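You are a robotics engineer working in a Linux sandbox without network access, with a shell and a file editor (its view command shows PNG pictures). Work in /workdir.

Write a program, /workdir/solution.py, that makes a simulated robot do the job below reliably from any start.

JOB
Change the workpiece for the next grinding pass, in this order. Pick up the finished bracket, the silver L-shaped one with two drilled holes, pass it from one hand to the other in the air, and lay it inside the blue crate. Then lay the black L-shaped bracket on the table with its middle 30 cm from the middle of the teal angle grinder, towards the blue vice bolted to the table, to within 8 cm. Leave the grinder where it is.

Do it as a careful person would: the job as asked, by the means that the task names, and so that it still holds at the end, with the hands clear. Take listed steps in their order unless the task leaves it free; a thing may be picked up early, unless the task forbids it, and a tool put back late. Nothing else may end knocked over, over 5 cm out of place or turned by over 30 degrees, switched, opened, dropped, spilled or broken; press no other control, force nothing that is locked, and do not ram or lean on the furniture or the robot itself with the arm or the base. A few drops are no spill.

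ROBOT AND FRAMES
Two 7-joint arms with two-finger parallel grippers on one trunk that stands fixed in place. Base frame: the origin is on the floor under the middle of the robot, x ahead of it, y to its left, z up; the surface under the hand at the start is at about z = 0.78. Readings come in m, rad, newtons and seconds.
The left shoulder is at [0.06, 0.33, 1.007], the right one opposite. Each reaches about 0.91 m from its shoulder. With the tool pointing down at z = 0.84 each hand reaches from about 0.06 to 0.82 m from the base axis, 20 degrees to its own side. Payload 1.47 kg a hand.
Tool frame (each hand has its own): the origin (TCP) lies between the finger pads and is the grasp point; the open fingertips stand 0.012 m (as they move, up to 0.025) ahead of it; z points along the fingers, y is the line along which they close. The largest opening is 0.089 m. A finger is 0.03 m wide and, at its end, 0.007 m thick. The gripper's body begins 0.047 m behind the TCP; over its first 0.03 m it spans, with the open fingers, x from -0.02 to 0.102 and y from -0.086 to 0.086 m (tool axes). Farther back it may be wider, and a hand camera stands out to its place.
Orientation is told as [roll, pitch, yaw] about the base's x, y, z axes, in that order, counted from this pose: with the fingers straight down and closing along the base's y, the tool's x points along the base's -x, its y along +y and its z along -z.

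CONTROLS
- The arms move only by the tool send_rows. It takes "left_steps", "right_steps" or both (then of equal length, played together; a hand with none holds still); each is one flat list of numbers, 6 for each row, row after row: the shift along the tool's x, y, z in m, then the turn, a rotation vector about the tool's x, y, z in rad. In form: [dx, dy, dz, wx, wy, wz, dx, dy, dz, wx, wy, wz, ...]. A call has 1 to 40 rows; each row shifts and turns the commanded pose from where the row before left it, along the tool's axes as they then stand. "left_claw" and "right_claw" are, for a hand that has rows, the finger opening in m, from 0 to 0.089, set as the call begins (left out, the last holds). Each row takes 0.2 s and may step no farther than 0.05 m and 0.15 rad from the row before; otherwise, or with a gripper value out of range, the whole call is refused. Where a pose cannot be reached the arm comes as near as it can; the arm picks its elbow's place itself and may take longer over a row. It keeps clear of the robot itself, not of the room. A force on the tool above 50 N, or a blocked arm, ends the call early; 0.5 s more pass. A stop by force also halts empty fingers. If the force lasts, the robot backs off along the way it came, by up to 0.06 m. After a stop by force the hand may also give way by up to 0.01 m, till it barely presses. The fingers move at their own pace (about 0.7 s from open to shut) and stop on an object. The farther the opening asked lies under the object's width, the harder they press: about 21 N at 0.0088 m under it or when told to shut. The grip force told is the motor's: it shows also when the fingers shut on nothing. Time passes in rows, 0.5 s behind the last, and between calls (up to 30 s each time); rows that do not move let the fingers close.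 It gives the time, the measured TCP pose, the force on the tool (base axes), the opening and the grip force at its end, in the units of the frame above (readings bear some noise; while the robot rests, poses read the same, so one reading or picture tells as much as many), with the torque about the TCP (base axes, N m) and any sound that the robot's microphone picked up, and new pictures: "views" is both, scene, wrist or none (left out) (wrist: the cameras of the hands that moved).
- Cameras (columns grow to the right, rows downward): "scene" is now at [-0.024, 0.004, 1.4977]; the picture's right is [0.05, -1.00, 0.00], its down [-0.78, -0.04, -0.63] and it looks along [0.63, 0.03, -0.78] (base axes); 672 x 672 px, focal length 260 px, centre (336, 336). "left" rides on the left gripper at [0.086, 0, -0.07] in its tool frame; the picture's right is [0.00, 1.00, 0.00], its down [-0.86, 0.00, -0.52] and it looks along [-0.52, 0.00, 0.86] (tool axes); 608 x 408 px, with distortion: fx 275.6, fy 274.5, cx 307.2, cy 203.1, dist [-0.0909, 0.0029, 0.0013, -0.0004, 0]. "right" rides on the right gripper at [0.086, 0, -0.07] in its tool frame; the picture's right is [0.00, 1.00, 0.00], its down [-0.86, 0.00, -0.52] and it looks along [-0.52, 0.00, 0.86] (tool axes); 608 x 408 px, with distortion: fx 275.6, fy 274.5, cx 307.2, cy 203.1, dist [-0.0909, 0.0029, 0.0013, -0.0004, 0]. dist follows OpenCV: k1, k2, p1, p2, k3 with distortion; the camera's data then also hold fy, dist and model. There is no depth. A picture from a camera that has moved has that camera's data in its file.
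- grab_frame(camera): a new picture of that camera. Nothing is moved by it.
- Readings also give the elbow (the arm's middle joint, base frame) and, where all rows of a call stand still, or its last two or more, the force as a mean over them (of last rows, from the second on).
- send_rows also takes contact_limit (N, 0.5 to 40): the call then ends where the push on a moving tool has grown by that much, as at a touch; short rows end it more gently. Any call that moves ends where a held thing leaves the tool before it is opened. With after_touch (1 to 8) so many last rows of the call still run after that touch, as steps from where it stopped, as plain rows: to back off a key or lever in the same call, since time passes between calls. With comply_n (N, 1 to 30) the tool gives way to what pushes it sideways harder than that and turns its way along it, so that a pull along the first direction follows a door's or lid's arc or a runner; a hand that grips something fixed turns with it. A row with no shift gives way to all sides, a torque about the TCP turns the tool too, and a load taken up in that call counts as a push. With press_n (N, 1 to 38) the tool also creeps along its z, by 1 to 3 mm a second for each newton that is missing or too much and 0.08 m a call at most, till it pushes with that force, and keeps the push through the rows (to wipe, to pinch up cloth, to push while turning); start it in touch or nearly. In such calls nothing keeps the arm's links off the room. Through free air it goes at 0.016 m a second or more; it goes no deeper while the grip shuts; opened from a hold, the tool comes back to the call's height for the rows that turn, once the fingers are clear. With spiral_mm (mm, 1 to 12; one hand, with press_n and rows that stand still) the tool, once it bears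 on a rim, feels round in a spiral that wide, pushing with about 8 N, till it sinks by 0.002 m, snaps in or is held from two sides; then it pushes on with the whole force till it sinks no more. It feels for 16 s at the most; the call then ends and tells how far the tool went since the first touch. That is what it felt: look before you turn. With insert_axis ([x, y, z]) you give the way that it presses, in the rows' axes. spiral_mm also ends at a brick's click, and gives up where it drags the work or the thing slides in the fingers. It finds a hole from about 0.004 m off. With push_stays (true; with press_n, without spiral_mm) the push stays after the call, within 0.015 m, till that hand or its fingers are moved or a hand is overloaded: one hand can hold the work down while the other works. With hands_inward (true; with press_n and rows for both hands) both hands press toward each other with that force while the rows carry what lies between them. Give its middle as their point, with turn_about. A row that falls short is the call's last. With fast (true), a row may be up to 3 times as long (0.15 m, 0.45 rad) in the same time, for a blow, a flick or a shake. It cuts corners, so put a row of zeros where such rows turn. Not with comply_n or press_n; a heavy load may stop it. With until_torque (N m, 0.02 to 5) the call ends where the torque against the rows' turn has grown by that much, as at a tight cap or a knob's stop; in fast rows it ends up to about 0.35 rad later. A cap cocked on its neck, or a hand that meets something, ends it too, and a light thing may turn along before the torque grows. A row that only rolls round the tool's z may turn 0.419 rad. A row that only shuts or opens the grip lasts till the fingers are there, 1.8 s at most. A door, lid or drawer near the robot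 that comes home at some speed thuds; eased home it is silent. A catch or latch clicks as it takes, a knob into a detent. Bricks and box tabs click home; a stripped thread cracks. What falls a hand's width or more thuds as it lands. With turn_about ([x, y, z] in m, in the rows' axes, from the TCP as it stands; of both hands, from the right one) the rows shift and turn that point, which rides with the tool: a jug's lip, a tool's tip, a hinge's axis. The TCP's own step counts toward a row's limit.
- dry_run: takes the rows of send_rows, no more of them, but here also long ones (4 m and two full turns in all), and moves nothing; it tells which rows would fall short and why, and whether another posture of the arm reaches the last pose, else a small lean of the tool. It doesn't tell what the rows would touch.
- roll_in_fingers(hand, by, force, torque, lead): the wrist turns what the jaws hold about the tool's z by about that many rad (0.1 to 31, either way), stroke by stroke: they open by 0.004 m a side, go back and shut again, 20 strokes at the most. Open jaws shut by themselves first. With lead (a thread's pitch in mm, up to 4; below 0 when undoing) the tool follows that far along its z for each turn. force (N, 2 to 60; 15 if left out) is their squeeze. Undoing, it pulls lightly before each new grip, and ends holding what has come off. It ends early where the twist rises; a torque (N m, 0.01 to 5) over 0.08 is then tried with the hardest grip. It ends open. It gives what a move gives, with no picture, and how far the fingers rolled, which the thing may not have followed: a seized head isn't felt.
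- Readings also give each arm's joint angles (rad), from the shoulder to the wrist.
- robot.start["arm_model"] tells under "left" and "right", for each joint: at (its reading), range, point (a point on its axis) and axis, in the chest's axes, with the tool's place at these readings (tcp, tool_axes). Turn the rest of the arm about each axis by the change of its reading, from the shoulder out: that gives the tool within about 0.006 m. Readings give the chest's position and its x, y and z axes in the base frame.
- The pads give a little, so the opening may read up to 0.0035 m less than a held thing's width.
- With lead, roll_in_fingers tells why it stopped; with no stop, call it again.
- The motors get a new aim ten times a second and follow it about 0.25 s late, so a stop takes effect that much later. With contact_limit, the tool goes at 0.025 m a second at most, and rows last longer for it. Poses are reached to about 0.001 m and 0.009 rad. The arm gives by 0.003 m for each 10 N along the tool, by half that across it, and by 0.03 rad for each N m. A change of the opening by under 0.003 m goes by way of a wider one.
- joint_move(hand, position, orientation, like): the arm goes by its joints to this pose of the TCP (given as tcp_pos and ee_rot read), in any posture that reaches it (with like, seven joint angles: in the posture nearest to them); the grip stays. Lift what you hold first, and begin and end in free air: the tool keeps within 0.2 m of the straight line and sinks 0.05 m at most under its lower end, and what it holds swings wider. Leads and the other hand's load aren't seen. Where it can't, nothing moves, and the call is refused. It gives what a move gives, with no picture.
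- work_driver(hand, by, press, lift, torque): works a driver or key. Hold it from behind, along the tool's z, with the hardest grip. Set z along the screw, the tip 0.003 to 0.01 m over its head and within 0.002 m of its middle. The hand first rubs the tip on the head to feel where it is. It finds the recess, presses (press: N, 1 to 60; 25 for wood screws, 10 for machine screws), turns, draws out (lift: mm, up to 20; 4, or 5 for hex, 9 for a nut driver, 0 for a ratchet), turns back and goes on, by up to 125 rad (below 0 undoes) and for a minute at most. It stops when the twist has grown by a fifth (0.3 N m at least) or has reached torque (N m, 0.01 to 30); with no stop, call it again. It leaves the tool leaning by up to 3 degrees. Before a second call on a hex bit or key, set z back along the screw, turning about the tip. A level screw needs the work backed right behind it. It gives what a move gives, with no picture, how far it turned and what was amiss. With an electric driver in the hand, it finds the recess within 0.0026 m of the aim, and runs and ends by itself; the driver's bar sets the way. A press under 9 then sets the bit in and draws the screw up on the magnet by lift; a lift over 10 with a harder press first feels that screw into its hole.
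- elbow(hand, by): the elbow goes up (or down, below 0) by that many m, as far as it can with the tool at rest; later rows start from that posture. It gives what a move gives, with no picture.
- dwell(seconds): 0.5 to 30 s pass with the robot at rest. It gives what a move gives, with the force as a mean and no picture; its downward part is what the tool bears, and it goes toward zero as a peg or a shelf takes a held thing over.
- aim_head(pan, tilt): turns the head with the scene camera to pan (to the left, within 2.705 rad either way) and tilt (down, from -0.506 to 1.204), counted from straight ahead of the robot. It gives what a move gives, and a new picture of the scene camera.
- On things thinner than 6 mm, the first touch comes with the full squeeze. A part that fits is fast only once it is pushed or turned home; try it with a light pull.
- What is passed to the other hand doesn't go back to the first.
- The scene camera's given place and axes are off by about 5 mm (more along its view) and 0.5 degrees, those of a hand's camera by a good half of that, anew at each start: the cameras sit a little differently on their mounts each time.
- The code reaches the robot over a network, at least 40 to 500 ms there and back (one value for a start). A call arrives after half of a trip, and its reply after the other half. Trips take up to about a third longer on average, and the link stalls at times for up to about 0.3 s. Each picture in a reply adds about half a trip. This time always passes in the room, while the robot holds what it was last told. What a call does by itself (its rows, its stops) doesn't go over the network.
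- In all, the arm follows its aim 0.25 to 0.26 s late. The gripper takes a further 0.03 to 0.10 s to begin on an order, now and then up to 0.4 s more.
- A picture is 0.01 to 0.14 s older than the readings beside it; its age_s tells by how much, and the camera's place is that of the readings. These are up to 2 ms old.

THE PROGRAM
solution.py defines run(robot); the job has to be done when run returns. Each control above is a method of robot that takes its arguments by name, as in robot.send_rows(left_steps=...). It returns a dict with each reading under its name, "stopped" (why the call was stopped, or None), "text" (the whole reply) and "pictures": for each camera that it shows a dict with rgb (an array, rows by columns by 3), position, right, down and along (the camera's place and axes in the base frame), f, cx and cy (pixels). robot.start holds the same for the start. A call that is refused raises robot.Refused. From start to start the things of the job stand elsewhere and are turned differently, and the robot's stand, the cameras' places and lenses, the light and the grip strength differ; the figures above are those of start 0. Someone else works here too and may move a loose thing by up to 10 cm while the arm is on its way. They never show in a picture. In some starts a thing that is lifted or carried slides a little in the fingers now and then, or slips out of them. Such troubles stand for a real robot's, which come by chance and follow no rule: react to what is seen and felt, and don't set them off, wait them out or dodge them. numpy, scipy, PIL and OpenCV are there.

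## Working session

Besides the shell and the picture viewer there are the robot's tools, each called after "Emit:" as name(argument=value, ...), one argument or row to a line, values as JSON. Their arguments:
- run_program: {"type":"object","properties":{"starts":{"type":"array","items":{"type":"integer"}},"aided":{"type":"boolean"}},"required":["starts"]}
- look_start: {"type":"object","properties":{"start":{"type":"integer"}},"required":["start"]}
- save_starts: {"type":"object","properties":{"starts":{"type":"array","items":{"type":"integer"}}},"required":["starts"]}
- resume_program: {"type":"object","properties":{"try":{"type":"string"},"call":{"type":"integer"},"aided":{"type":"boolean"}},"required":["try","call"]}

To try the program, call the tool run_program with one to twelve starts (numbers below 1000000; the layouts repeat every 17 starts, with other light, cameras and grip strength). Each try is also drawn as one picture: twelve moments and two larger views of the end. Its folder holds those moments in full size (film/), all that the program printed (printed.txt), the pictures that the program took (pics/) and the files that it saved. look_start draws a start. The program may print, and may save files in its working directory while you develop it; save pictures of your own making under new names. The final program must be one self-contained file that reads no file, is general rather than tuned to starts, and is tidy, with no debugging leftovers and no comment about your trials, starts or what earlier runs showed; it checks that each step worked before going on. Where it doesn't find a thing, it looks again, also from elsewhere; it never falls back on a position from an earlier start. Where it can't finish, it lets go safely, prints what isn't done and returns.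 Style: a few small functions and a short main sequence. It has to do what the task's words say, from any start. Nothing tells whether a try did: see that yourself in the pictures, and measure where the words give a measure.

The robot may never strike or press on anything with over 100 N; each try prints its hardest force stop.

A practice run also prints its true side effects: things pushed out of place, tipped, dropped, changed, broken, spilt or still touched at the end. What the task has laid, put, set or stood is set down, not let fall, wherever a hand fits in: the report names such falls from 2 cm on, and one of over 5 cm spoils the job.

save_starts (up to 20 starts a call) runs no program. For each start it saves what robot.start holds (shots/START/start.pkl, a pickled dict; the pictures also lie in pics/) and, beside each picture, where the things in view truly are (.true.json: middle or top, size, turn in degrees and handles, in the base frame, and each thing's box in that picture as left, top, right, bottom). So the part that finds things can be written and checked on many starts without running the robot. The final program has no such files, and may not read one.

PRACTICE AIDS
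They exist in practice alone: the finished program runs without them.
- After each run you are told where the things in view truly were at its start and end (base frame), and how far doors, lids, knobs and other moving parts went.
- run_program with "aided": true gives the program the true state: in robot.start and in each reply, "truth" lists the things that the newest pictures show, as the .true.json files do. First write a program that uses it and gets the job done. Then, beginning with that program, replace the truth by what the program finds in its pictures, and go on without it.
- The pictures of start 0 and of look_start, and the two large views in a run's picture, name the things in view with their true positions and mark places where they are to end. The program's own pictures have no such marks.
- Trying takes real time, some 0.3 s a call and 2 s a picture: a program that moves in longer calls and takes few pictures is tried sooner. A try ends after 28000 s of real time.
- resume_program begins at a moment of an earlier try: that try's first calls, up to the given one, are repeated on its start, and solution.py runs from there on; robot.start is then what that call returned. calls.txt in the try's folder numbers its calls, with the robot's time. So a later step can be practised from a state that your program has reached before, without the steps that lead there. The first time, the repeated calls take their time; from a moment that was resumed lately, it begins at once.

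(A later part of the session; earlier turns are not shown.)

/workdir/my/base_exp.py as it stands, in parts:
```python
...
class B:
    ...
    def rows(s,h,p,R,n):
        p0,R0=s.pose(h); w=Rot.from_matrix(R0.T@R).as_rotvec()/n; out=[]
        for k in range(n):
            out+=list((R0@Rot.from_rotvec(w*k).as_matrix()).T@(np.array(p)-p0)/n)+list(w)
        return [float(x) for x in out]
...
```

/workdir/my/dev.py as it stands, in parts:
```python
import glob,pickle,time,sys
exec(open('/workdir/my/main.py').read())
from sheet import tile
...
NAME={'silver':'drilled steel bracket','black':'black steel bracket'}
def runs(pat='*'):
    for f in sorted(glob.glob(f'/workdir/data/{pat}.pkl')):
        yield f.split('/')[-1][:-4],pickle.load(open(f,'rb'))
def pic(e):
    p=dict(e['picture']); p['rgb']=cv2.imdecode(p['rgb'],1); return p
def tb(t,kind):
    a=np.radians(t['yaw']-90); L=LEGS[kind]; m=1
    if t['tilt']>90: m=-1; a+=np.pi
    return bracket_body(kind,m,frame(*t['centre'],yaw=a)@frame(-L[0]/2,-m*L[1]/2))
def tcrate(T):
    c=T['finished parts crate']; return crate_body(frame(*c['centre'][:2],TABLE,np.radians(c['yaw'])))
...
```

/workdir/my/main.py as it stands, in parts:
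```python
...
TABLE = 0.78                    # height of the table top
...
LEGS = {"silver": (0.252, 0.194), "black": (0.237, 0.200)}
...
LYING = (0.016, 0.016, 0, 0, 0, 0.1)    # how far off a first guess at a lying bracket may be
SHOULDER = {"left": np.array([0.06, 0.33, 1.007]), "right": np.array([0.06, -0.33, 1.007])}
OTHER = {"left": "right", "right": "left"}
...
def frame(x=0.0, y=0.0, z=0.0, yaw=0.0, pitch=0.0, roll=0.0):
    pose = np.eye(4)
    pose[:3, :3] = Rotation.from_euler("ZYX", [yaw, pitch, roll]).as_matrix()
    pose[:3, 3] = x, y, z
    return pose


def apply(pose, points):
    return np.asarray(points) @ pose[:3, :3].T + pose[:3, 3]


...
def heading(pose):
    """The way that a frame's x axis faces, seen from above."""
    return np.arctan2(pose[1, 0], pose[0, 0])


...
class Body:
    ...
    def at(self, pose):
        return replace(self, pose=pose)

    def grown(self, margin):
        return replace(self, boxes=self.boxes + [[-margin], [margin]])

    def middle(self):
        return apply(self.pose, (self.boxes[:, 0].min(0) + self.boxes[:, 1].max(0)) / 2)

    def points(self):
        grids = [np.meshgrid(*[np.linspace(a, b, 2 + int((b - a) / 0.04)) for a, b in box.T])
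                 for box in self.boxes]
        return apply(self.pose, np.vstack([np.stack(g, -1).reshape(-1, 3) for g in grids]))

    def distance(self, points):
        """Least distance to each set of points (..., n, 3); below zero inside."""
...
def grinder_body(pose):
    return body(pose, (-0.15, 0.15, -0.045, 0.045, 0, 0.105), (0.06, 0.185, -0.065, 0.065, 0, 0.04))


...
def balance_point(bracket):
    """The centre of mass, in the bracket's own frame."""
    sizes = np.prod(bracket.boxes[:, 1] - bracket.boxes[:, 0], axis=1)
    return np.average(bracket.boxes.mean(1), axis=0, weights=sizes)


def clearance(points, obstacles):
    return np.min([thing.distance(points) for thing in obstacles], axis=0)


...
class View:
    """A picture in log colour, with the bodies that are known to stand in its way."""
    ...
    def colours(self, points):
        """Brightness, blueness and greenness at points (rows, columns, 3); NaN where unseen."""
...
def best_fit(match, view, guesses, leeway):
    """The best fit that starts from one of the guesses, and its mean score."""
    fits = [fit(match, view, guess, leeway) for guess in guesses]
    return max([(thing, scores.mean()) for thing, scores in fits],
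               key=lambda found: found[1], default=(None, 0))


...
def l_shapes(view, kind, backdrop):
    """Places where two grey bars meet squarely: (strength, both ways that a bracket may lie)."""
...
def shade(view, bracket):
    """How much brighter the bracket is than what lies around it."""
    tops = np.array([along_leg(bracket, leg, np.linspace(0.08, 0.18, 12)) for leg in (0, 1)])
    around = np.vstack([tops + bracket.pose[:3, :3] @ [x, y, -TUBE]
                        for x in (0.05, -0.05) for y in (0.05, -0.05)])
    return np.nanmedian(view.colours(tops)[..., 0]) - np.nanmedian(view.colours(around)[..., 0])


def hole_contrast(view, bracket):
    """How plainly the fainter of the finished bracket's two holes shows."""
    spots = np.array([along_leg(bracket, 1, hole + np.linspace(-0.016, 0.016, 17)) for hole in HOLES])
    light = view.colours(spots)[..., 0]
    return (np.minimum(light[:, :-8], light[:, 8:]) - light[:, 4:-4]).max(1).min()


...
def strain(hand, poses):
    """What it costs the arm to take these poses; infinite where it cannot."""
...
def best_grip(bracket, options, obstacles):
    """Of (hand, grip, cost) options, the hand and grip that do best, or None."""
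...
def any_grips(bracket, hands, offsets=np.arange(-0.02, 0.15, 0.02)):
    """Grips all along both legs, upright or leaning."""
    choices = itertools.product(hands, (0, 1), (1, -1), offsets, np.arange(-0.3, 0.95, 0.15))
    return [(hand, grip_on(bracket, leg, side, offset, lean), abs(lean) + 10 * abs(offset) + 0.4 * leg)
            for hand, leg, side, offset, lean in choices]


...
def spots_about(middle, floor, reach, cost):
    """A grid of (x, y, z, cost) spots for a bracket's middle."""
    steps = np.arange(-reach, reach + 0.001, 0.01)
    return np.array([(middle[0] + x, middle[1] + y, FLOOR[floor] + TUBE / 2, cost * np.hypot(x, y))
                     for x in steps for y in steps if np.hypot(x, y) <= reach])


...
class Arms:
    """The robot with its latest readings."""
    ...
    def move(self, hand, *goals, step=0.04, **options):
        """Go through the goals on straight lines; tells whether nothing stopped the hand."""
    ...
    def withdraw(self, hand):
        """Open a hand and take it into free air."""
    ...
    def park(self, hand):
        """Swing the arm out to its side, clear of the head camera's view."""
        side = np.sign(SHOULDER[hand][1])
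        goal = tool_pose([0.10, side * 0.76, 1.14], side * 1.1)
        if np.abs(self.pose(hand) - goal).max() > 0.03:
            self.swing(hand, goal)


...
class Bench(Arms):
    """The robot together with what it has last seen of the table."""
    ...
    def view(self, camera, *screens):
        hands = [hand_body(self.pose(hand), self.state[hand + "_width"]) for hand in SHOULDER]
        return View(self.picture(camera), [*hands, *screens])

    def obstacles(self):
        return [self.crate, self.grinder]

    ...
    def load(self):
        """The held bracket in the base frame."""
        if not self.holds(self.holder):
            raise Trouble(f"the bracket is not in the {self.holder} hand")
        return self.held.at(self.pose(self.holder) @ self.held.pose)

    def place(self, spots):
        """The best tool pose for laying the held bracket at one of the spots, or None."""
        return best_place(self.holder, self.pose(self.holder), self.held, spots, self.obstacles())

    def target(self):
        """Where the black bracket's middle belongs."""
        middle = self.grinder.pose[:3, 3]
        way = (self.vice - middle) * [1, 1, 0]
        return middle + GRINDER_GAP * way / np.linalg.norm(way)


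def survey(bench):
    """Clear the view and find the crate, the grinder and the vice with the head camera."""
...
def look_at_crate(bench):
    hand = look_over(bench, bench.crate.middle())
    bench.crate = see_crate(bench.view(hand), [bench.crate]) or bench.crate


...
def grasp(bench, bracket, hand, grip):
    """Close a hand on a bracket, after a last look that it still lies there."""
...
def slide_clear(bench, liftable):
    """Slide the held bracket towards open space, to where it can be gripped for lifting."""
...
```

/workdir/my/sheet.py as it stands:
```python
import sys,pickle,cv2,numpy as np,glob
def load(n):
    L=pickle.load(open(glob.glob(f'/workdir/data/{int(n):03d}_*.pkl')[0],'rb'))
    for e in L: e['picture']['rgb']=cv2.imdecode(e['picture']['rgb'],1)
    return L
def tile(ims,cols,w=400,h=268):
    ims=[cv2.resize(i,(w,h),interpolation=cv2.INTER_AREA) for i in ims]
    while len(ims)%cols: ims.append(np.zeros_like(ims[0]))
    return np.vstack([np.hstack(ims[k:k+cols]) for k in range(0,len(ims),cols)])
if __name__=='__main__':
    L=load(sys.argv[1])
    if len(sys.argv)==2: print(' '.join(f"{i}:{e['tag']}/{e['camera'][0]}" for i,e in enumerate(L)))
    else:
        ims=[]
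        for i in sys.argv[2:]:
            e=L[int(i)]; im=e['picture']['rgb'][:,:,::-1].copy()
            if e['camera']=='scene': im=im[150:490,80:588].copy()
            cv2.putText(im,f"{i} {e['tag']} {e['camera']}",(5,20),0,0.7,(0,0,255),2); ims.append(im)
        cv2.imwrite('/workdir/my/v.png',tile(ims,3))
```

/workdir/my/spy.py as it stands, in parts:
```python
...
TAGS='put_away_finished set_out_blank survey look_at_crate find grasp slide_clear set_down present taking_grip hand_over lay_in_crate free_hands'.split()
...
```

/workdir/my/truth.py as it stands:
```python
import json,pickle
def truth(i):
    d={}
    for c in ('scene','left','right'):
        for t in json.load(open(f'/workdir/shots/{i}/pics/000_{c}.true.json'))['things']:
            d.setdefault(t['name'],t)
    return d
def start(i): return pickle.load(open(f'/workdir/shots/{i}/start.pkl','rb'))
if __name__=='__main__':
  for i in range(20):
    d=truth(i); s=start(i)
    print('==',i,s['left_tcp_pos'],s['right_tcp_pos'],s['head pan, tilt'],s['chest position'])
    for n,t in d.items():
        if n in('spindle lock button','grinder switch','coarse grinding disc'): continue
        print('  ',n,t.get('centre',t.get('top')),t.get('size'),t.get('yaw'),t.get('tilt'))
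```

```bash
cd /workdir; sed -E 's/ +/ /g' runs/009_start44/trace.txt | cut -c1-165; grep -h REFUSED runs/009_*/trace.txt | cut -c1-250; cd my; python - <<'E'
exec(open('dev.py').read())
for n,L in runs('009_start44'):
    print([(i,e['tag'],e['camera'][0]) for i,e in enumerate(L)])
    ims=[]
    for i,e in enumerate(L):
        im=pic(e)['rgb'][:,:,::-1].copy()
        if e['camera']=='scene':
            if 'lay' not in e['tag']: continue
            im=im[150:490,40:548].copy()
        cv2.putText(im,f"{i} {e['tag']} {e['camera']}",(5,20),0,0.7,(0,0,255),2); ims.append(im)
    cv2.imwrite('v.png',tile(ims,3))
E
```

```text
 3.7 survey/free_hands joint l n0 p[0.1 0.761 1.14 ] hd63 w0.0889 g0 fz0.0 j[-1.4 -0.1 -0. 1.7 -0. 1.6 -0.4] 
 7.2 survey/free_hands joint r n0 p[ 0.1 -0.761 1.14 ] hd-63 w0.0889 g0 fz0.6 j[-1.5 -0.1 0. 1.7 0. 1.6 -0.4] 
 18.7 S/find joint l n0 p[ 0.289 -0.003 1.129] hd-55 w0.0889 g0 fz0.5 j[ 0.9 -0.6 0. 2.2 0. 1.1 -0. ] 
 26.6 S/look_at_crate joint l n0 p[0.4 0.38 1.129] hd8 w0.0889 g0 fz-0.2 j[-0.2 -0.8 0. 2.4 0. 1.2 -0. ] 
 31.8 S joint l n0 p[0.101 0.76 1.14 ] hd63 w0.0889 g0 fz-0.8 j[-1.5 -0.1 0. 1.7 0. 1.6 -0.4] 
 34.8 S/grasp joint r n0 p[ 0.214 -0.076 1.017] hd-8 w0.0889 g0 fz0.8 j[ 0.4 -0.7 0.5 2.4 0.3 1.4 0.9] 
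 36.2 S/grasp send_ r n3 p[ 0.214 -0.077 0.938] hd-7 w0.0550 g0 fz0.2 j[ 0.4 -0.7 0.5 2.6 0.4 1.1 0.8] 
 39.3 S/grasp send_ r n7 p[ 0.216 -0.074 0.875] hd-8 w0.0550 g0 fz-0.1 j[ 0.4 -0.5 0.6 2.7 0.4 0.9 0.8] 
 44.0 S/grasp send_ r n7 p[ 0.211 -0.074 0.807] hd-8 w0.0550 g0 fz-0.7 j[ 0.4 -0.3 0.7 2.8 0.4 0.6 0.9] 
 45.4 S/grasp send_ r n1 p[ 0.211 -0.075 0.807] hd-8 w0.0251 g28 fz-0.6 j[ 0.4 -0.3 0.7 2.8 0.4 0.6 0.9] in hand [ 68. -85. 14.] tilt 0 
 51.8 S/present send_ r n29 p[0.386 0.004 1.052] hd0 w0.0251 g28 fz-5.3 j[ 0.4 -0.2 -0.1 2.6 1.8 1.4 -0.8] in hand [ 68. -84. 15.] tilt 90 
 54.1 S/hand_over/taking_grip joint l n0 p[0.42 0.412 1.139] hd0 w0.0889 g0 fz-0.3 j[-0.3 -0.7 -0. 2.3 0.1 1.2 -0.3] 
 56.9 S/hand_over/taking_grip send_ l n7 p[0.468 0.137 1.185] hd-0 w0.0889 g0 fz-0.5 j[-0. -0.2 0.1 1.8 0.8 1.5 0. ] 
 60.7 S/hand_over send_ l n10 p[0.424 0.088 1.052] hd-0 w0.0552 g0 fz-0.7 j[ 0.1 -0.1 -0.1 2.5 1.5 1.6 -0.8] 
 64.2 S/hand_over send_ l n8 p[0.422 0.019 1.05 ] hd-0 w0.0552 g0 fz-0.3 j[ 0.2 -0.1 0. 2.5 1.7 1.4 -0.8] 
 65.6 S/hand_over send_ l n1 p[0.422 0.019 1.051] hd-0 w0.0252 g28 fz2.0 j[ 0.2 -0.1 0. 2.5 1.7 1.4 -0.8] in hand [33. 85. -2.] tilt 90 
 67.1 S/hand_over send_ r n1 p[0.387 0.005 1.051] hd0 w0.0545 g0 fz-0.8 j[ 0.4 -0.2 -0.1 2.6 1.8 1.4 -0.8] 
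 68.8 S/hand_over send_ r n5 p[ 0.386 -0.075 1.053] hd0 w0.0545 g0 fz0.3 j[ 0.2 -0.2 -0.2 2.6 1.6 1.5 -0.8] 
 72.9 S/hand_over send_ r n13 p[ 0.423 -0.359 1.088] hd-0 w0.0545 g0 fz0.8 j[-0.1 -0.4 0. 2.1 0. 1.5 -0.1] 
 77.0 S/hand_over send_ l n13 p[0.424 0.018 1.011] hd-0 w0.0252 g28 fz-0.1 j[ 0.2 0. 0.5 1.9 -0. 1.2 0.7] in hand [33. 85. 0.] tilt 180 
 82.7 S/lay_in_crate send_ l n17 p[0.371 0.428 1.008] hd40 w0.0252 g28 fz0.5 j[-0.2 -0.5 -0.1 2.4 -0. 1.3 0.4] in hand [33. 85. -0.] tilt 179 
 93.0 S/lay_in_crate/set_down send_ l n21 p[0.371 0.422 0.82 ] hd40 w0.0252 g28 fz0.9 j[-0.2 -0.2 -0.1 2.7 -0. 0.6 0.4] in hand [33. 85. -0.] tilt 179 stopped in row
 94.8 S/lay_in_crate/set_down send_ l n1 p[0.372 0.422 0.819] hd40 w0.0426 g0 fz2.7 j[-0.2 -0.2 -0.1 2.7 -0. 0.6 0.4] 
 97.5 S/lay_in_crate/set_down send_ l n10 p[0.367 0.425 1.031] hd40 w0.0424 g0 fz-0.4 j[-0.2 -0.5 -0.1 2.4 -0. 1.3 0.4] 
 99.4 S/look_at_crate send_ r n1 p[ 0.423 -0.36 1.09 ] hd-0 w0.0888 g0 fz1.3 j[-0.1 -0.4 0. 2.1 0. 1.5 -0.1] 
 102.6 S/look_at_crate joint r n0 p[ 0.101 -0.759 1.14 ] hd-63 w0.0888 g0 fz1.0 j[-1.5 -0.1 -0. 1.7 -0. 1.6 -0.4] 
 103.8 S/look_at_crate send_ l n1 p[0.368 0.425 1.031] hd40 w0.0890 g0 fz0.5 j[-0.2 -0.5 -0.1 2.4 -0. 1.3 0.4] 
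 105.2 S/look_at_crate joint l n0 p[0.402 0.381 1.13 ] hd9 w0.0890 g0 fz0.7 j[-0.1 -0.8 0. 2.3 -0. 1.2 0. ] 
 112.5 survey/free_hands joint l n0 p[0.099 0.76 1.14 ] hd63 w0.0890 g0 fz-0.3 j[-1.5 -0.1 -0. 1.7 -0. 1.6 -0.4] 
 123.3 B/find joint l n0 p[0.726 0.216 1.127] hd-10 w0.0890 g0 fz0.6 j[-0.2 0.4 0.5 1.4 -0.2 1. 0.1] 
 133.3 B/look_at_crate joint l n0 p[0.399 0.381 1.129] hd9 w0.0890 g0 fz-0.1 j[-0.2 -0.8 0. 2.4 -0. 1.2 0. ] 
 137.3 B/grasp joint l n0 p[0.721 0.095 1.013] hd24 w0.0890 g0 fz0.2 j[ 0.5 0.6 -0.1 1.2 -0.4 1.1 1. ] 
 138.6 B/grasp send_ l n2 p[0.754 0.11 0.943] hd24 w0.0549 g0 fz-0.2 j[ 0.4 0.7 -0.1 1.2 -0.3 0.9 1. ] 
 141.9 B/grasp send_ l n7 p[0.75 0.111 0.88 ] hd25 w0.0549 g0 fz0.2 j[ 0.4 0.8 -0.1 1.3 -0.4 0.8 1.1] 
 146.2 B/grasp send_ l n7 p[0.751 0.11 0.81 ] hd24 w0.0549 g0 fz0.5 j[ 0.4 0.9 -0.1 1.3 -0.4 0.7 1.1] 
 147.5 B/grasp send_ l n1 p[0.751 0.11 0.81 ] hd24 w0.0248 g28 fz0.9 j[ 0.4 0.9 -0.1 1.3 -0.4 0.7 1.1] in hand [ 39. -87. 37.] tilt 1 
 154.0 B send_ l n25 p[ 0.408 -0.059 0.979] hd-16 w0.0248 g28 fz-6.3 j[ 0.7 -0.1 0.2 2.2 -0.4 0.7 0.9] in hand [ 40. -87. 37.] tilt 0 
 161.7 B/set_down send_ l n18 p[ 0.406 -0.059 0.81 ] hd-16 w0.0248 g28 fz4.4 j[ 0.8 0.3 0.1 2.3 -1. 0.3 1.4] in hand [ 39. -87. 37.] tilt 1 
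 163.4 B/set_down send_ l n1 p[ 0.406 -0.059 0.81 ] hd-16 w0.0413 g0 fz0.4 j[ 0.8 0.3 0.1 2.3 -1. 0.3 1.4] 
 166.1 B/set_down send_ l n10 p[ 0.373 -0.049 1.016] hd-16 w0.0413 g0 fz0.1 j[ 0.7 -0.2 0.2 2.2 -0.3 0.8 0.9] 
 167.4 B/survey/free_hands send_ l n1 p[ 0.374 -0.049 1.016] hd-16 w0.0887 g0 fz0.9 j[ 0.7 -0.2 0.2 2.2 -0.3 0.8 0.9] 
 170.8 B/survey/free_hands joint l n0 p[0.099 0.76 1.14 ] hd63 w0.0887 g0 fz-0.5 j[-1.5 -0.1 -0. 1.7 0. 1.6 -0.4] 
 182.6 B/find joint l n0 p[0.477 0.01 1.129] hd-38 w0.0887 g0 fz0.2 j[ 0.6 -0.1 0. 1.9 0. 1. -0. ] 
 190.0 free_hands joint l n0 p[0.101 0.76 1.14 ] hd63 w0.0887 g0 fz0.4 j[-1.5 -0.1 -0. 1.7 -0. 1.6 -0.4] 
[(0, 'survey', 's'), (1, 'S/find', 's'), (2, 'S/find', 'l'), (3, 'S/look_at_crate', 'l'), (4, 'S/grasp', 'r'), (5, 'S/hand_over/taking_grip', 'l'), (6, 'S/lay_in_crate', 's'), (7, 'S/look_at_crate', 'l'), (8, 'S', 'l'), (9, 'survey', 's'), (10, 'B/find', 's'), (11, 'B/find', 'l'), (12, 'B/look_at_crate', 'l'), (13, 'B/grasp', 'l'), (14, 'B/survey', 's'), (15, 'B/find', 's'), (16, 'B/find', 'l')]
```

View /workdir/my/v.png

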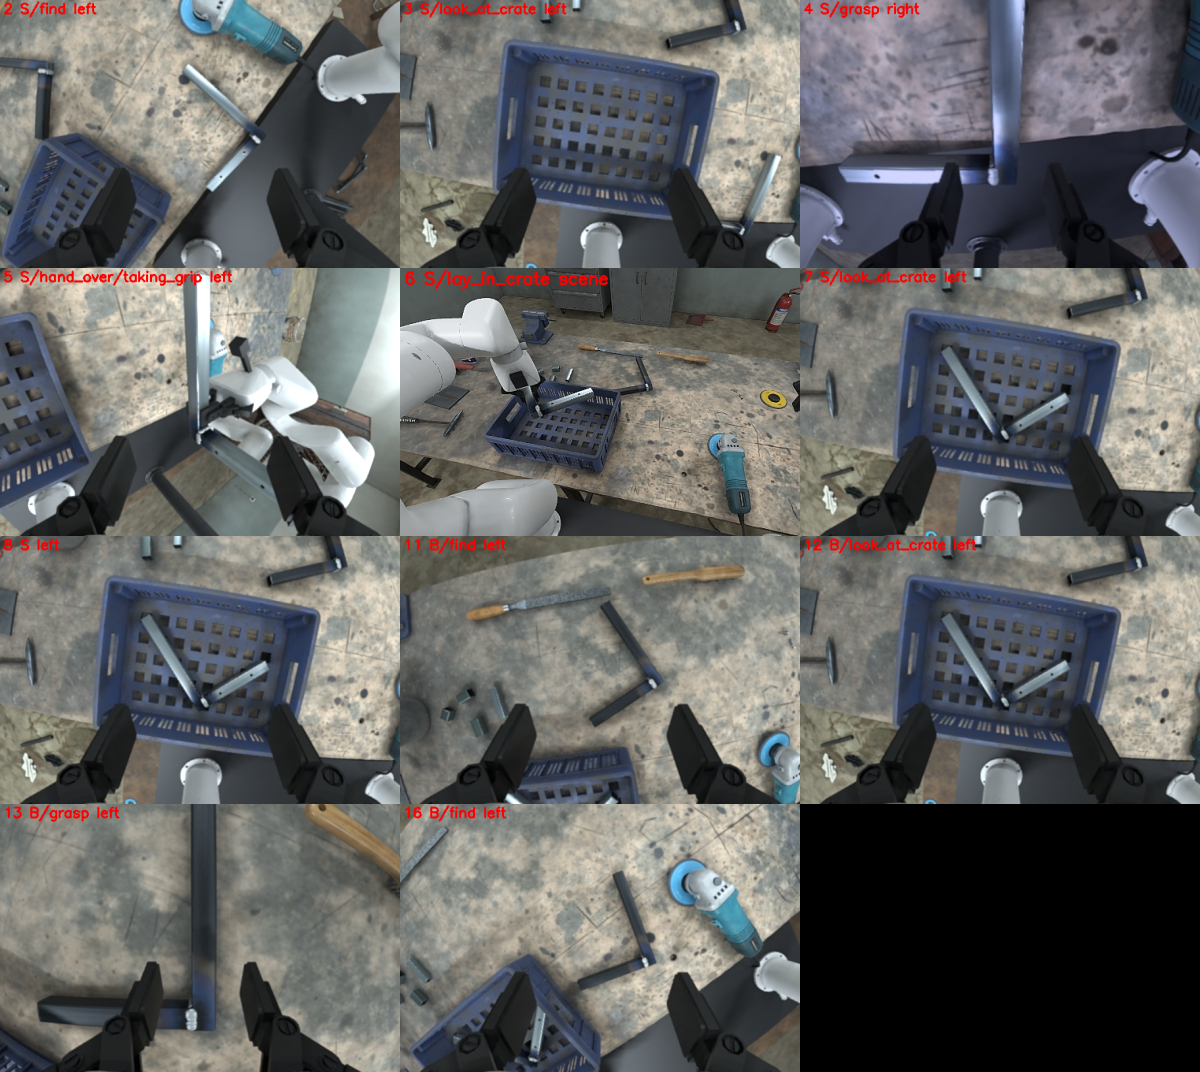

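```bash
cd /workdir/my; cat > t9.py <<'E'
exec(open('dev.py').read())
rng=np.random.default_rng(int(sys.argv[1]))
class Fake(Bench):
    def __init__(s): s.tool=None
    def pose(s,h): return s.tool
    def holds(s,h): return True
def carry(bench,*goals,**o): bench.tool=goals[-1]
from collections import Counter
C=Counter()
for it in range(int(sys.argv[2])):
    i=rng.integers(17); T=TR.truth(i)
    if NAME['black'] not in T or NAME['silver'] not in T or 'angle grinder' not in T or 'finished parts crate' not in T: continue
    g=T['angle grinder']
    B=dict(silver=tb(T[NAME['silver']],'silver'),black=tb(T[NAME['black']],'black'),crate=tcrate(T),grinder=grinder_body(frame(*g['centre'][:2],TABLE,np.radians(g['yaw']))))
    vice=np.array(g['centre'])+[0.657,1.02,0]; edge=g['centre'][0]-0.12
    which=rng.choice(['silver','black','crate','grinder'],p=[.35,.35,.2,.1])
    a=rng.uniform(0,6.28); r=rng.uniform(.03,.1); m=B[which].middle()
    B[which]=B[which].at(frame(m[0]+r*np.cos(a),m[1]+r*np.sin(a),0,rng.uniform(-.35,.35))@frame(-m[0],-m[1])@B[which].pose)
    if min(min(B[k].distance(B[which].points()),B[which].distance(B[k].points())) for k in B if k!=which)<0.004: continue
    if apply(B['silver'].pose,balance_point(B['silver']))[0]<edge+0.01: continue
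    b=Fake(); b.crate,b.grinder,b.vice=B['crate'],B['grinder'],vice
    for kind,hands,grips in (('silver',['right'],giving_grips),('black',SHOULDER,lifting_grips)):
        if which in LEGS and which!=kind: continue
        br=B[kind]; lift=lambda l: best_grip(l,grips(l,hands),b.obstacles())
        t0=time.time(); ch=lift(br); res='direct'
        if ch is None:
            ch=best_grip(br,any_grips(br,hands),b.obstacles())
            if ch is None: res='NOGRIP'
            else:
                b.holder,b.tool=ch; b.held=br.at(np.linalg.inv(ch[1])@br.pose)
                try: br=slide_clear(b,lift); res='slide'; ch=lift(br)
                except Trouble: res='NOSLIDE'; ch=None
        if ch and kind=='black':
            b.holder,b.tool=ch; b.held=br.at(np.linalg.inv(ch[1])@br.pose)
            if b.place(spots_about(b.target(),'table',0.04,30)) is None: res='NOPLACE'
        C[str(which),kind,res]+=1
        if res.isupper(): print(i,which,kind,res,np.round([r*np.cos(a),r*np.sin(a)],3),np.round(B[kind].middle(),3),'%.0f'%np.degrees(heading(B[kind].pose)),'room %.3f'%clearance(B[kind].points(),b.obstacles()),'%.1fs'%(time.time()-t0),flush=True)
for k in sorted(C): print(k,C[k])
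E
(timeout 550 python t9.py 0 300 > o0.txt &  timeout 550 python t9.py 1 300 > o1.txt; wait); cat o0.txt o1.txt
```

```text
('black', 'black', 'direct') 97
('crate', 'black', 'direct') 53
('crate', 'silver', 'direct') 34
('crate', 'silver', 'slide') 19
('grinder', 'black', 'direct') 26
('grinder', 'silver', 'direct') 26
('silver', 'silver', 'direct') 56
('silver', 'silver', 'slide') 25
('black', 'black', 'direct') 100
('black', 'black', 'slide') 4
('crate', 'black', 'direct') 52
('crate', 'silver', 'direct') 42
('crate', 'silver', 'slide') 10
('grinder', 'black', 'direct') 28
('grinder', 'silver', 'direct') 27
('grinder', 'silver', 'slide') 1
('silver', 'silver', 'direct') 51
('silver', 'silver', 'slide') 24
```

```bash
cd /workdir/my; python - <<'E'
s=open('main.py').read()
def rep(a,b):
    global s
    assert s.count(a)==1,(s.count(a),a)
    s=s.replace(a,b)
rep('''    """How much brighter the bracket is than what lies around it."""''','''    """How much brighter the bracket is than what lies around it; NaN if either is unseen."""''')
rep('''    return np.nanmedian(view.colours(tops)[..., 0]) - np.nanmedian(view.colours(around)[..., 0])
''','''    own, other = view.colours(tops)[..., 0], view.colours(around)[..., 0]
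    if np.isnan(own).all() or np.isnan(other).all():
        return np.nan
    return np.nanmedian(own) - np.nanmedian(other)
''')
open('main.py','w').write(s)
E
cat > stage.py <<'E'

# ================= development only: staged troubles
SCEN=__SCEN__
_n=int(os.path.basename(os.getcwd()).split('start')[-1]) if 'start' in os.getcwd() else -1
_todo=[list(x) for x in SCEN.get(_n,[])]
_find=find
def find(bench,kind):
    b=_find(bench,kind)
    for ev in _todo:
        if ev[0]=='stale' and ev[1]==kind:
            _todo.remove(ev); print('STAGED',ev); return b.at(b.pose@frame(*ev[2]))
    return b
_send=Arms.send
def send(self,hand,rows,opening=None,**o):
    fr=sys._getframe(1); names=[]
    while fr: names.append(fr.f_code.co_name); fr=fr.f_back
    names=[n for n in names if n in TAGS]
    for ev in _todo:
        if ev[0]=='drop' and names and names[0]==ev[1] and names[-1]==ev[3] and self.holds(hand) and np.size(rows)>6:
            _todo.remove(ev); k=max(1,int(len(rows)*ev[2]))
            _send(self,hand,rows[:k],opening,**o)
            print('STAGED',ev,np.round(self.pose(hand)[:3,3],3))
            _send(self,hand,np.zeros(12),0.06); _send(self,hand,np.zeros(6),0.0)
            return False
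    return _send(self,hand,rows,opening,**o)
Arms.send=send
_run0=_run
def _run(robot):
    for ev in list(_todo):
        if ev[0]=='shove':
            b=Bench(robot); survey(b); br=_find(b,ev[1]); look_at_crate(b)
            m=br.middle(); M=frame(m[0]+ev[2][0],m[1]+ev[2][1],0,ev[2][2])@frame(-m[0],-m[1]); to=br.at(M@br.pose)
            opts=[(h,g,c) for h,g,c in any_grips(to,['right'] if ev[1]=='silver' else SHOULDER) if strain(h,[np.linalg.inv(M)@g])<np.inf]
            h,g=best_grip(to,opts,b.obstacles()); b.park(OTHER[h]); grasp(b,br,h,np.linalg.inv(M)@g)
            b.move(h,g,step=0.01); b.withdraw(h); robot.start=dict(robot.start,**b.state); _todo.remove(ev); print('STAGED',ev,'room %.3f'%clearance(to.points(),b.obstacles()))
    _run0(robot)
E
cat > build.py <<'E'
import sys
s=open('/workdir/my/main.py').read()+open('/workdir/my/spy.py').read()
if len(sys.argv)>1: s+=open('/workdir/my/stage.py').read().replace('__SCEN__',sys.argv[1].replace(',S)',",'put_away_finished')").replace(',B)',",'set_out_blank')"))
compile(s,'solution.py','exec')
open('/workdir/solution.py','w').write(s)
E
python build.py "{52:[('shove','silver',(0.0,0.065,0)),('stale','black',(0.07,0))],
53:[('stale','silver',(-0.06,0)),('drop','present',0.08,S),('drop','set_out_blank',0.5,B)],
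54:[('drop','present',0.08,S),('drop','set_down',0.5,S)],
55:[('drop','present',0.3,S),('stale','black',(0.03,0.08))],
57:[('drop','lay_in_crate',0.1,S)],
58:[('drop','lay_in_crate',0.5,S)]}"
```

```text
(no output)
```

Emit:
run_program(
  starts=[52,53,54,55,57,58],
  aided=true,
)

```text
start 52: the program ran to its end; ended at 336 s after 114 calls; force stops 0; side effects: none; picture: runs/010_start52/film.png
truly, at the start (base frame, m): drilled steel bracket middle [0.335, 0.0, 0.793], turned -83.0 degrees; finished parts crate middle [0.401, 0.38, 0.842], turned -90.0 degrees; black steel bracket middle [0.702, 0.005, 0.793], turned 120.0 degrees; work table top [0.6, -0.05, 0.78], turned -90.0 degrees; spindle lock button middle [0.427, -0.245, 0.87], slid to -0.0 (shut 0.0, open 0.004); grinder switch middle [0.34, -0.215, 0.832], slid to -0.0 (shut 0.0, open 0.01); angle grinder middle [0.324, -0.251, 0.824], turned 9.0 degrees; coarse grinding disc middle [0.444, -0.233, 0.797], turned 9.0 degrees
truly, at the end (base frame, m): drilled steel bracket middle [0.352, 0.381, 0.808], turned 160.0 degrees; finished parts crate middle [0.401, 0.38, 0.842], turned -90.0 degrees; black steel bracket middle [0.482, 0.011, 0.793], turned 69.0 degrees; work table top [0.6, -0.05, 0.78], turned -90.0 degrees
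truly, parts that move: spindle lock button slides from 0 (shut) to 4 (open) mm: -0 at the start, -0 to -0 on the way, -0 at the end; grinder switch slides from 0 (shut) to 10 (open) mm: -0 at the start, -0 to -0 on the way, -0 at the end
STAGED ['shove', 'silver', (0.0, 0.065, 0)] room 0.003
Setback: the bracket had to be slid clear first.
STAGED ['stale', 'black', (0.07, 0)]
Setback: the bracket is no longer where it was seen.
Done.

start 53: the program ran to its end; ended at 323 s after 114 calls; force stops 0; side effects: none; picture: runs/010_start53/film.png
truly, at the start (base frame, m): drilled steel bracket middle [0.335, 0.05, 0.793], turned -83.0 degrees; finished parts crate middle [0.401, 0.43, 0.842], turned -90.0 degrees; black steel bracket middle [0.739, 0.117, 0.793], turned -28.0 degrees; work table top [0.6, 0.0, 0.78], turned -90.0 degrees; spindle lock button middle [0.426, -0.195, 0.87], slid to -0.0 (shut 0.0, open 0.004); grinder switch middle [0.339, -0.166, 0.832], slid to -0.0 (shut 0.0, open 0.01); coarse grinding disc middle [0.443, -0.183, 0.797], turned 9.0 degrees; angle grinder middle [0.323, -0.202, 0.824], turned 9.0 degrees; tube offcut middle [0.655, 0.6, 0.792], turned 10.0 degrees; spigot tube middle [0.71, 0.535, 0.79], turned 7.0 degrees
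truly, at the end (base frame, m): drilled steel bracket middle [0.352, 0.43, 0.808], turned 160.0 degrees; finished parts crate middle [0.401, 0.43, 0.842], turned -90.0 degrees; black steel bracket middle [0.491, 0.06, 0.793], turned -108.0 degrees; work table top [0.6, 0.0, 0.78], turned -90.0 degrees
truly, parts that move: spindle lock button slides from 0 (shut) to 4 (open) mm: -0 at the start, -0 to -0 on the way, -0 at the end; grinder switch slides from 0 (shut) to 10 (open) mm: -0 at the start, -0 to -0 on the way, -0 at the end
STAGED ['stale', 'silver', (-0.06, 0)]
Setback: the bracket is no longer where it was seen.
STAGED ['drop', 'present', 0.08, 'put_away_finished'] [0.389 0.141 0.853]
Setback: the bracket is not in the right hand.
STAGED ['drop', 'set_out_blank', 0.5, 'set_out_blank'] [0.636 0.171 0.854]
Setback: the bracket is not in the left hand.
Done.

start 54: the program ran to its end; ended at 579 s after 153 calls; force stops 0; side effects: bracket was dropped, not set down; drilled steel bracket was let fall 9 cm into its place; picture: runs/010_start54/film.png
truly, at the start (base frame, m): drilled steel bracket middle [0.3, 0.039, 0.793], turned 80.0 degrees; finished parts crate middle [0.401, 0.43, 0.842], turned -90.0 degrees; black steel bracket middle [0.729, 0.179, 0.793], turned -10.0 degrees; work table top [0.6, 0.0, 0.78], turned -90.0 degrees; grinder switch middle [0.339, -0.166, 0.832], slid to -0.0 (shut 0.0, open 0.01); spindle lock button middle [0.426, -0.195, 0.87], slid to -0.0 (shut 0.0, open 0.004); angle grinder middle [0.323, -0.202, 0.824], turned 9.0 degrees; tube offcut middle [0.655, 0.6, 0.792], turned 10.0 degrees; spigot tube middle [0.71, 0.535, 0.79], turned 7.0 degrees; coarse grinding disc middle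 [0.443, -0.183, 0.797], turned 9.0 degrees
truly, at the end (base frame, m): drilled steel bracket middle [0.452, 0.425, 0.807], turned -50.0 degrees; finished parts crate middle [0.401, 0.43, 0.842], turned -90.0 degrees; black steel bracket middle [0.729, 0.179, 0.793], turned -10.0 degrees; work table top [0.6, 0.0, 0.78], turned -90.0 degrees
truly, parts that move: grinder switch slides from 0 (shut) to 10 (open) mm: -0 at the start, -0 to -0 on the way, -0 at the end; spindle lock button slides from 0 (shut) to 4 (open) mm: -0 at the start, -0 to -0 on the way, -0 at the end
STAGED ['drop', 'present', 0.08, 'put_away_finished'] [ 0.224 -0.03   0.85 ]
Setback: the bracket is not in the right hand.
STAGED ['drop', 'set_down', 0.5, 'put_away_finished'] [0.38  0.475 0.91 ]
Setback: the bracket is not in the left hand.
Setback: cannot find the silver bracket.
Setback: cannot find the silver bracket.
Setback: cannot find the silver bracket.
Setback: cannot find the silver bracket.
Setback: cannot find the silver bracket.
Setback: cannot find the silver bracket.
Not done: the silver bracket is not laid in the crate, the black one not set out.

start 55: the program ran to its end; ended at 250 s after 96 calls; force stops 0; side effects: none; picture: runs/010_start55/film.png
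truly, at the start (base frame, m): drilled steel bracket middle [0.335, 0.05, 0.793], turned -83.0 degrees; finished parts crate middle [0.401, 0.43, 0.842], turned -90.0 degrees; black steel bracket middle [0.78, -0.011, 0.793], turned -90.0 degrees; work table top [0.6, 0.0, 0.78], turned -90.0 degrees; spindle lock button middle [0.426, -0.195, 0.87], slid to -0.0 (shut 0.0, open 0.004); grinder switch middle [0.339, -0.166, 0.832], slid to -0.0 (shut 0.0, open 0.01); angle grinder middle [0.323, -0.202, 0.824], turned 9.0 degrees; coarse grinding disc middle [0.443, -0.183, 0.797], turned 9.0 degrees; tube offcut middle [0.655, 0.6, 0.792], turned 10.0 degrees; spigot tube middle [0.71, 0.535, 0.79], turned 7.0 degrees; tube offcut middle [0.74, 0.62, 0.792], turned -70.0 degrees; tube offcut middle [0.7, 0.685, 0.792], turned -30.0 degrees
truly, at the end (base frame, m): drilled steel bracket middle [0.338, 0.436, 0.808], turned 150.0 degrees; finished parts crate middle [0.401, 0.43, 0.842], turned -90.0 degrees; black steel bracket middle [0.491, 0.047, 0.793], turned -90.0 degrees; work table top [0.6, 0.0, 0.78], turned -90.0 degrees
truly, parts that move: spindle lock button slides from 0 (shut) to 4 (open) mm: -0 at the start, -0 to -0 on the way, -0 at the end; grinder switch slides from 0 (shut) to 10 (open) mm: -0 at the start, -0 to -0 on the way, -0 at the end
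STAGED ['drop', 'present', 0.3, 'put_away_finished'] [0.388 0.141 0.967]
Setback: the bracket is not in the right hand.
STAGED ['stale', 'black', (0.03, 0.08)]
Setback: the bracket is no longer where it was seen.
Done.

start 57: the program ran to its end; ended at 235 s after 80 calls; force stops 0; side effects: none; picture: runs/010_start57/film.png
truly, at the start (base frame, m): drilled steel bracket middle [0.291, 0.092, 0.793], turned 80.0 degrees; finished parts crate middle [0.401, 0.43, 0.842], turned -90.0 degrees; black steel bracket middle [0.762, 0.076, 0.793], turned -16.0 degrees; work table top [0.6, 0.0, 0.78], turned -90.0 degrees; spindle lock button middle [0.426, -0.195, 0.87], slid to -0.0 (shut 0.0, open 0.004); grinder switch middle [0.339, -0.166, 0.832], slid to -0.0 (shut 0.0, open 0.01); angle grinder middle [0.323, -0.202, 0.824], turned 9.0 degrees; coarse grinding disc middle [0.443, -0.183, 0.797], turned 9.0 degrees; tube offcut middle [0.655, 0.6, 0.792], turned 10.0 degrees; spigot tube middle [0.71, 0.535, 0.79], turned 7.0 degrees
truly, at the end (base frame, m): drilled steel bracket middle [0.461, 0.431, 0.806], turned -47.0 degrees; finished parts crate middle [0.401, 0.43, 0.842], turned -90.0 degrees; black steel bracket middle [0.495, 0.058, 0.793], turned -86.0 degrees; work table top [0.6, 0.0, 0.78], turned -90.0 degrees
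truly, parts that move: spindle lock button slides from 0 (shut) to 4 (open) mm: -0 at the start, -0 to -0 on the way, -0 at the end; grinder switch slides from 0 (shut) to 10 (open) mm: -0 at the start, -0 to -0 on the way, -0 at the end
STAGED ['drop', 'lay_in_crate', 0.1, 'put_away_finished'] [0.447 0.107 1.009]
Setback: the bracket is not in the left hand.
Done.

start 58: the program ran to its end; ended at 647 s after 153 calls; force stops 0; side effects: bracket was dropped, not set down; drilled steel bracket was let fall 13 cm into its place; picture: runs/010_start58/film.png
truly, at the start (base frame, m): drilled steel bracket middle [0.335, 0.05, 0.793], turned -83.0 degrees; finished parts crate middle [0.401, 0.43, 0.842], turned -90.0 degrees; black steel bracket middle [0.673, 0.044, 0.793], turned -177.0 degrees; work table top [0.6, 0.0, 0.78], turned -90.0 degrees; spindle lock button middle [0.426, -0.195, 0.87], slid to -0.0 (shut 0.0, open 0.004); grinder switch middle [0.339, -0.166, 0.832], slid to -0.0 (shut 0.0, open 0.01); angle grinder middle [0.323, -0.202, 0.824], turned 9.0 degrees; coarse grinding disc middle [0.443, -0.183, 0.797], turned 9.0 degrees; spigot tube middle [0.71, 0.535, 0.79], turned 7.0 degrees; tube offcut middle [0.655, 0.6, 0.792], turned 10.0 degrees
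truly, at the end (base frame, m): drilled steel bracket middle [0.396, 0.291, 0.87], turned 127.0 degrees; finished parts crate middle [0.402, 0.429, 0.842], turned -90.0 degrees; black steel bracket middle [0.673, 0.044, 0.793], turned -177.0 degrees; work table top [0.6, 0.0, 0.78], turned -90.0 degrees
truly, parts that move: spindle lock button slides from 0 (shut) to 4 (open) mm: -0 at the start, -0 to -0 on the way, -0 at the end; grinder switch slides from 0 (shut) to 10 (open) mm: -0 at the start, -0 to -0 on the way, -0 at the end
STAGED ['drop', 'lay_in_crate', 0.5, 'put_away_finished'] [0.458 0.242 1.012]
Setback: the bracket is not in the left hand.
Setback: there is no way to grip the bracket.
Setback: there is no way to grip the bracket.
Setback: there is no way to grip the bracket.
Setback: there is no way to grip the bracket.
Setback: there is no way to grip the bracket.
Setback: there is no way to grip the bracket.
Setback: there is no way to grip the bracket.
Not done: the silver bracket is not laid in the crate, the black one not set out.
```

```bash
cd /workdir/my; cat >> dev.py <<'E'
def explain(v,kind,backdrop,t=None):
    out=[]
    for strength,guesses in l_shapes(v,kind,backdrop):
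        b,score=best_fit(partial(bracket_match,backdrop),v,guesses,LYING)
        out.append('[st %.2f sc %.2f sh %.2f h %.2f e %s]'%(strength,score,shade(v,b),hole_contrast(v,b),int(1000*np.abs(b.points()-t.points()).max()) if t else np.round(b.middle(),2)))
    return ' '.join(out)
E
python - <<'E'
exec(open('dev.py').read())
ims=[]
for n,L in runs('010_start5[48]'):
    k=[i for i,e in enumerate(L) if 'taking' in e['tag']][0]
    es=[e for e in L[k:] if e['tag']=='S/find'][:3]
    for e in es:
        v=View(pic(e),hands(e)+[tcrate(e['truth']).grown(.01)]); t=tb(e['truth'][NAME['silver']],'silver')
        print(n,e['camera'],e['truth'][NAME['silver']]['tilt'],explain(v,'silver','crate' if e['camera']!='scene' else 'table',t))
        im=v.camera['rgb'][:,:,::-1]
        ims.append(im[150:490,40:548] if e['camera']=='scene' else im)
print(e['truth'][NAME['silver']])
cv2.imwrite('v.png',tile(ims,3,500,335))
for n,L in runs('0[01][90]*'):
    for e in L:
        if e['tag']=='S':
            v=View(pic(e),hands(e)+[tcrate(e['truth'])]); t=tb(e['truth'][NAME['silver']],'silver'); print(n,explain(v,'silver','crate',t))
E
```

```text
Traceback (most recent call last):
  File "<stdin>", line 11, in <module>
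NameError: name 'e' is not defined. Did you mean: 'es'?
```

View /workdir/my/v.png

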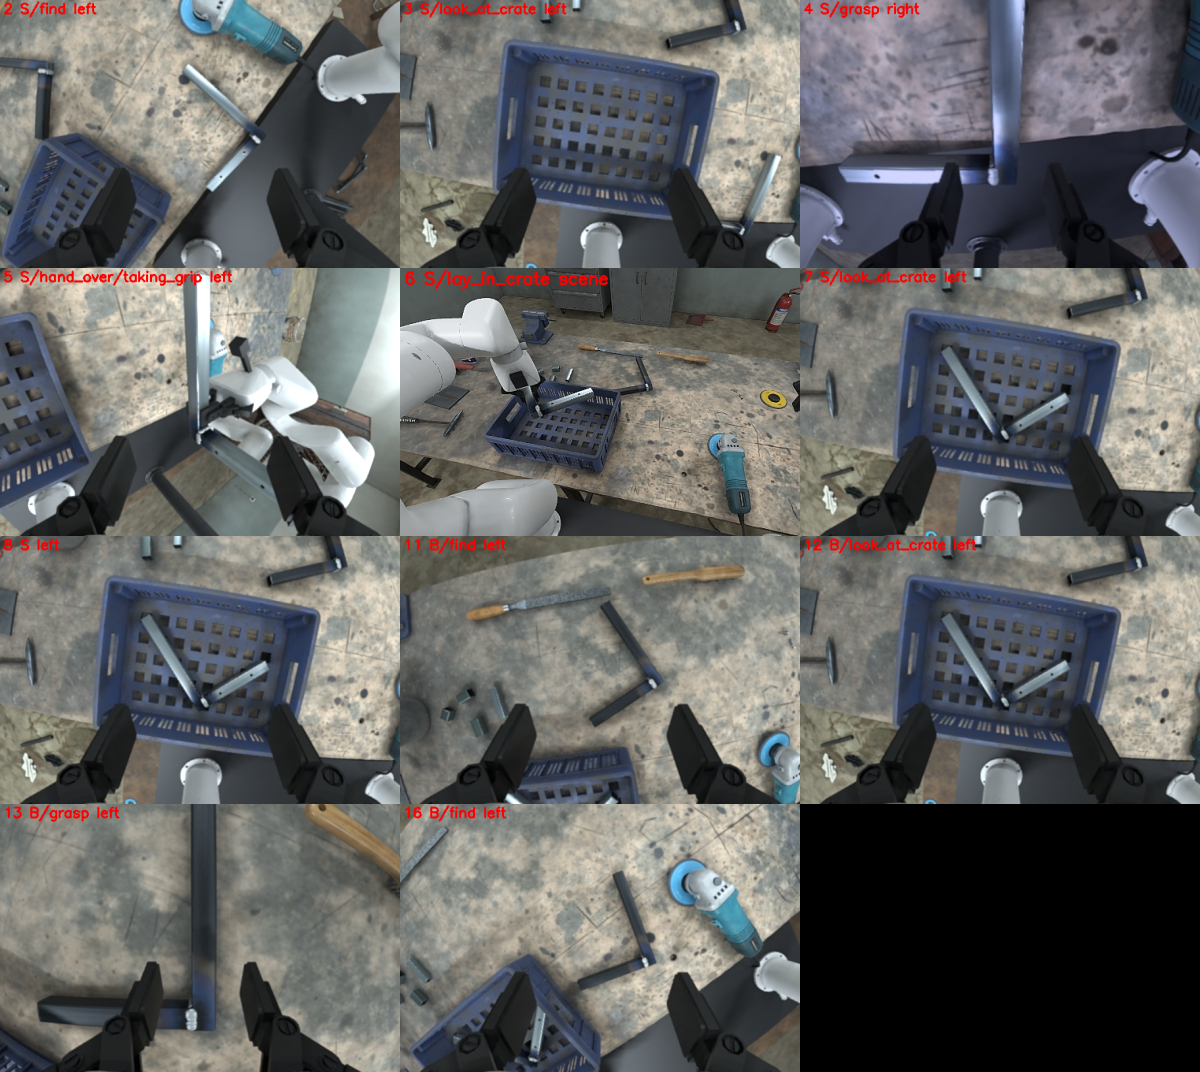

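```bash
cd /workdir/my; python - <<'E'
s=open('dev.py').read()
s=s.replace("        yield f.split('/')[-1][:-4],pickle.load(open(f,'rb'))","        L=pickle.load(open(f,'rb'))\n        for e in L: e['tag']=e['tag'].replace('find/find','find')\n        yield f.split('/')[-1][:-4],L")
open('dev.py','w').write(s)
E
python - <<'E'
exec(open('dev.py').read())
ims=[]
for n,L in runs('010_start5[48]'):
    k=[i for i,e in enumerate(L) if 'taking' in e['tag']][0]
    es=[e for e in L[k:] if e['tag']=='S/find'][:3]
    for e in es:
        v=View(pic(e),hands(e)+[tcrate(e['truth']).grown(.01)]); t=tb(e['truth'][NAME['silver']],'silver')
        print(n,e['camera'],e['truth'][NAME['silver']]['tilt'],explain(v,'silver','crate' if e['camera']!='scene' else 'table',t))
        im=v.camera['rgb'][:,:,::-1]
        ims.append(im[150:490,40:548] if e['camera']=='scene' else im)
print(e['truth'][NAME['silver']])
cv2.imwrite('v.png',tile(ims,3,500,335))
for n,L in runs('0[01][90]*'):
    for e in L:
        if e['tag']=='S':
            v=View(pic(e),hands(e)+[tcrate(e['truth'])]); t=tb(e['truth'][NAME['silver']],'silver'); print(n,explain(v,'silver','crate',t))
E
```

```text
010_start54 scene 179 [st 0.76 sc 0.56 sh -0.54 h -0.00 e 545] [st 0.36 sc 0.39 sh -0.13 h -0.02 e 634]
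010_start54 left 179 [st 0.52 sc 0.50 sh 0.53 h 0.35 e 2] [st 0.35 sc 0.38 sh -0.15 h 0.03 e 415] [st 0.33 sc 0.33 sh 0.42 h nan e 484]
010_start54 left 179 
010_start58 scene 144 [st 0.83 sc 0.61 sh -0.98 h -0.01 e 504] [st 0.31 sc 0.45 sh -0.47 h nan e 277]
010_start58 left 144 [st 0.33 sc 0.46 sh nan h nan e 597]
010_start58 left 144 
{'name': 'drilled steel bracket', 'centre': [0.396, 0.291, 0.87], 'size': [0.194, 0.252, 0.029], 'yaw': 127.0, 'tilt': 144, 'foot_top_z': [0.792, 0.948]}
009_start34 [st 0.51 sc 0.56 sh 0.55 h 1.23 e 1]
009_start37 [st 0.49 sc 0.53 sh 0.50 h 0.42 e 1]
009_start39 [st 0.50 sc 0.53 sh 0.58 h 0.42 e 3]
009_start41 [st 0.48 sc 0.56 sh 0.54 h 0.82 e 3]
009_start44 [st 0.50 sc 0.51 sh 0.49 h 0.46 e 1]
009_start47 [st 0.54 sc 0.55 sh 0.58 h 0.76 e 1]
010_start52 [st 0.49 sc 0.54 sh 0.56 h 0.59 e 2]
010_start53 [st 0.47 sc 0.54 sh 0.56 h 0.74 e 2]
010_start55 [st 0.50 sc 0.56 sh 0.61 h 0.72 e 4]
010_start57 [st 0.50 sc 0.52 sh 0.53 h 0.69 e 4]
```

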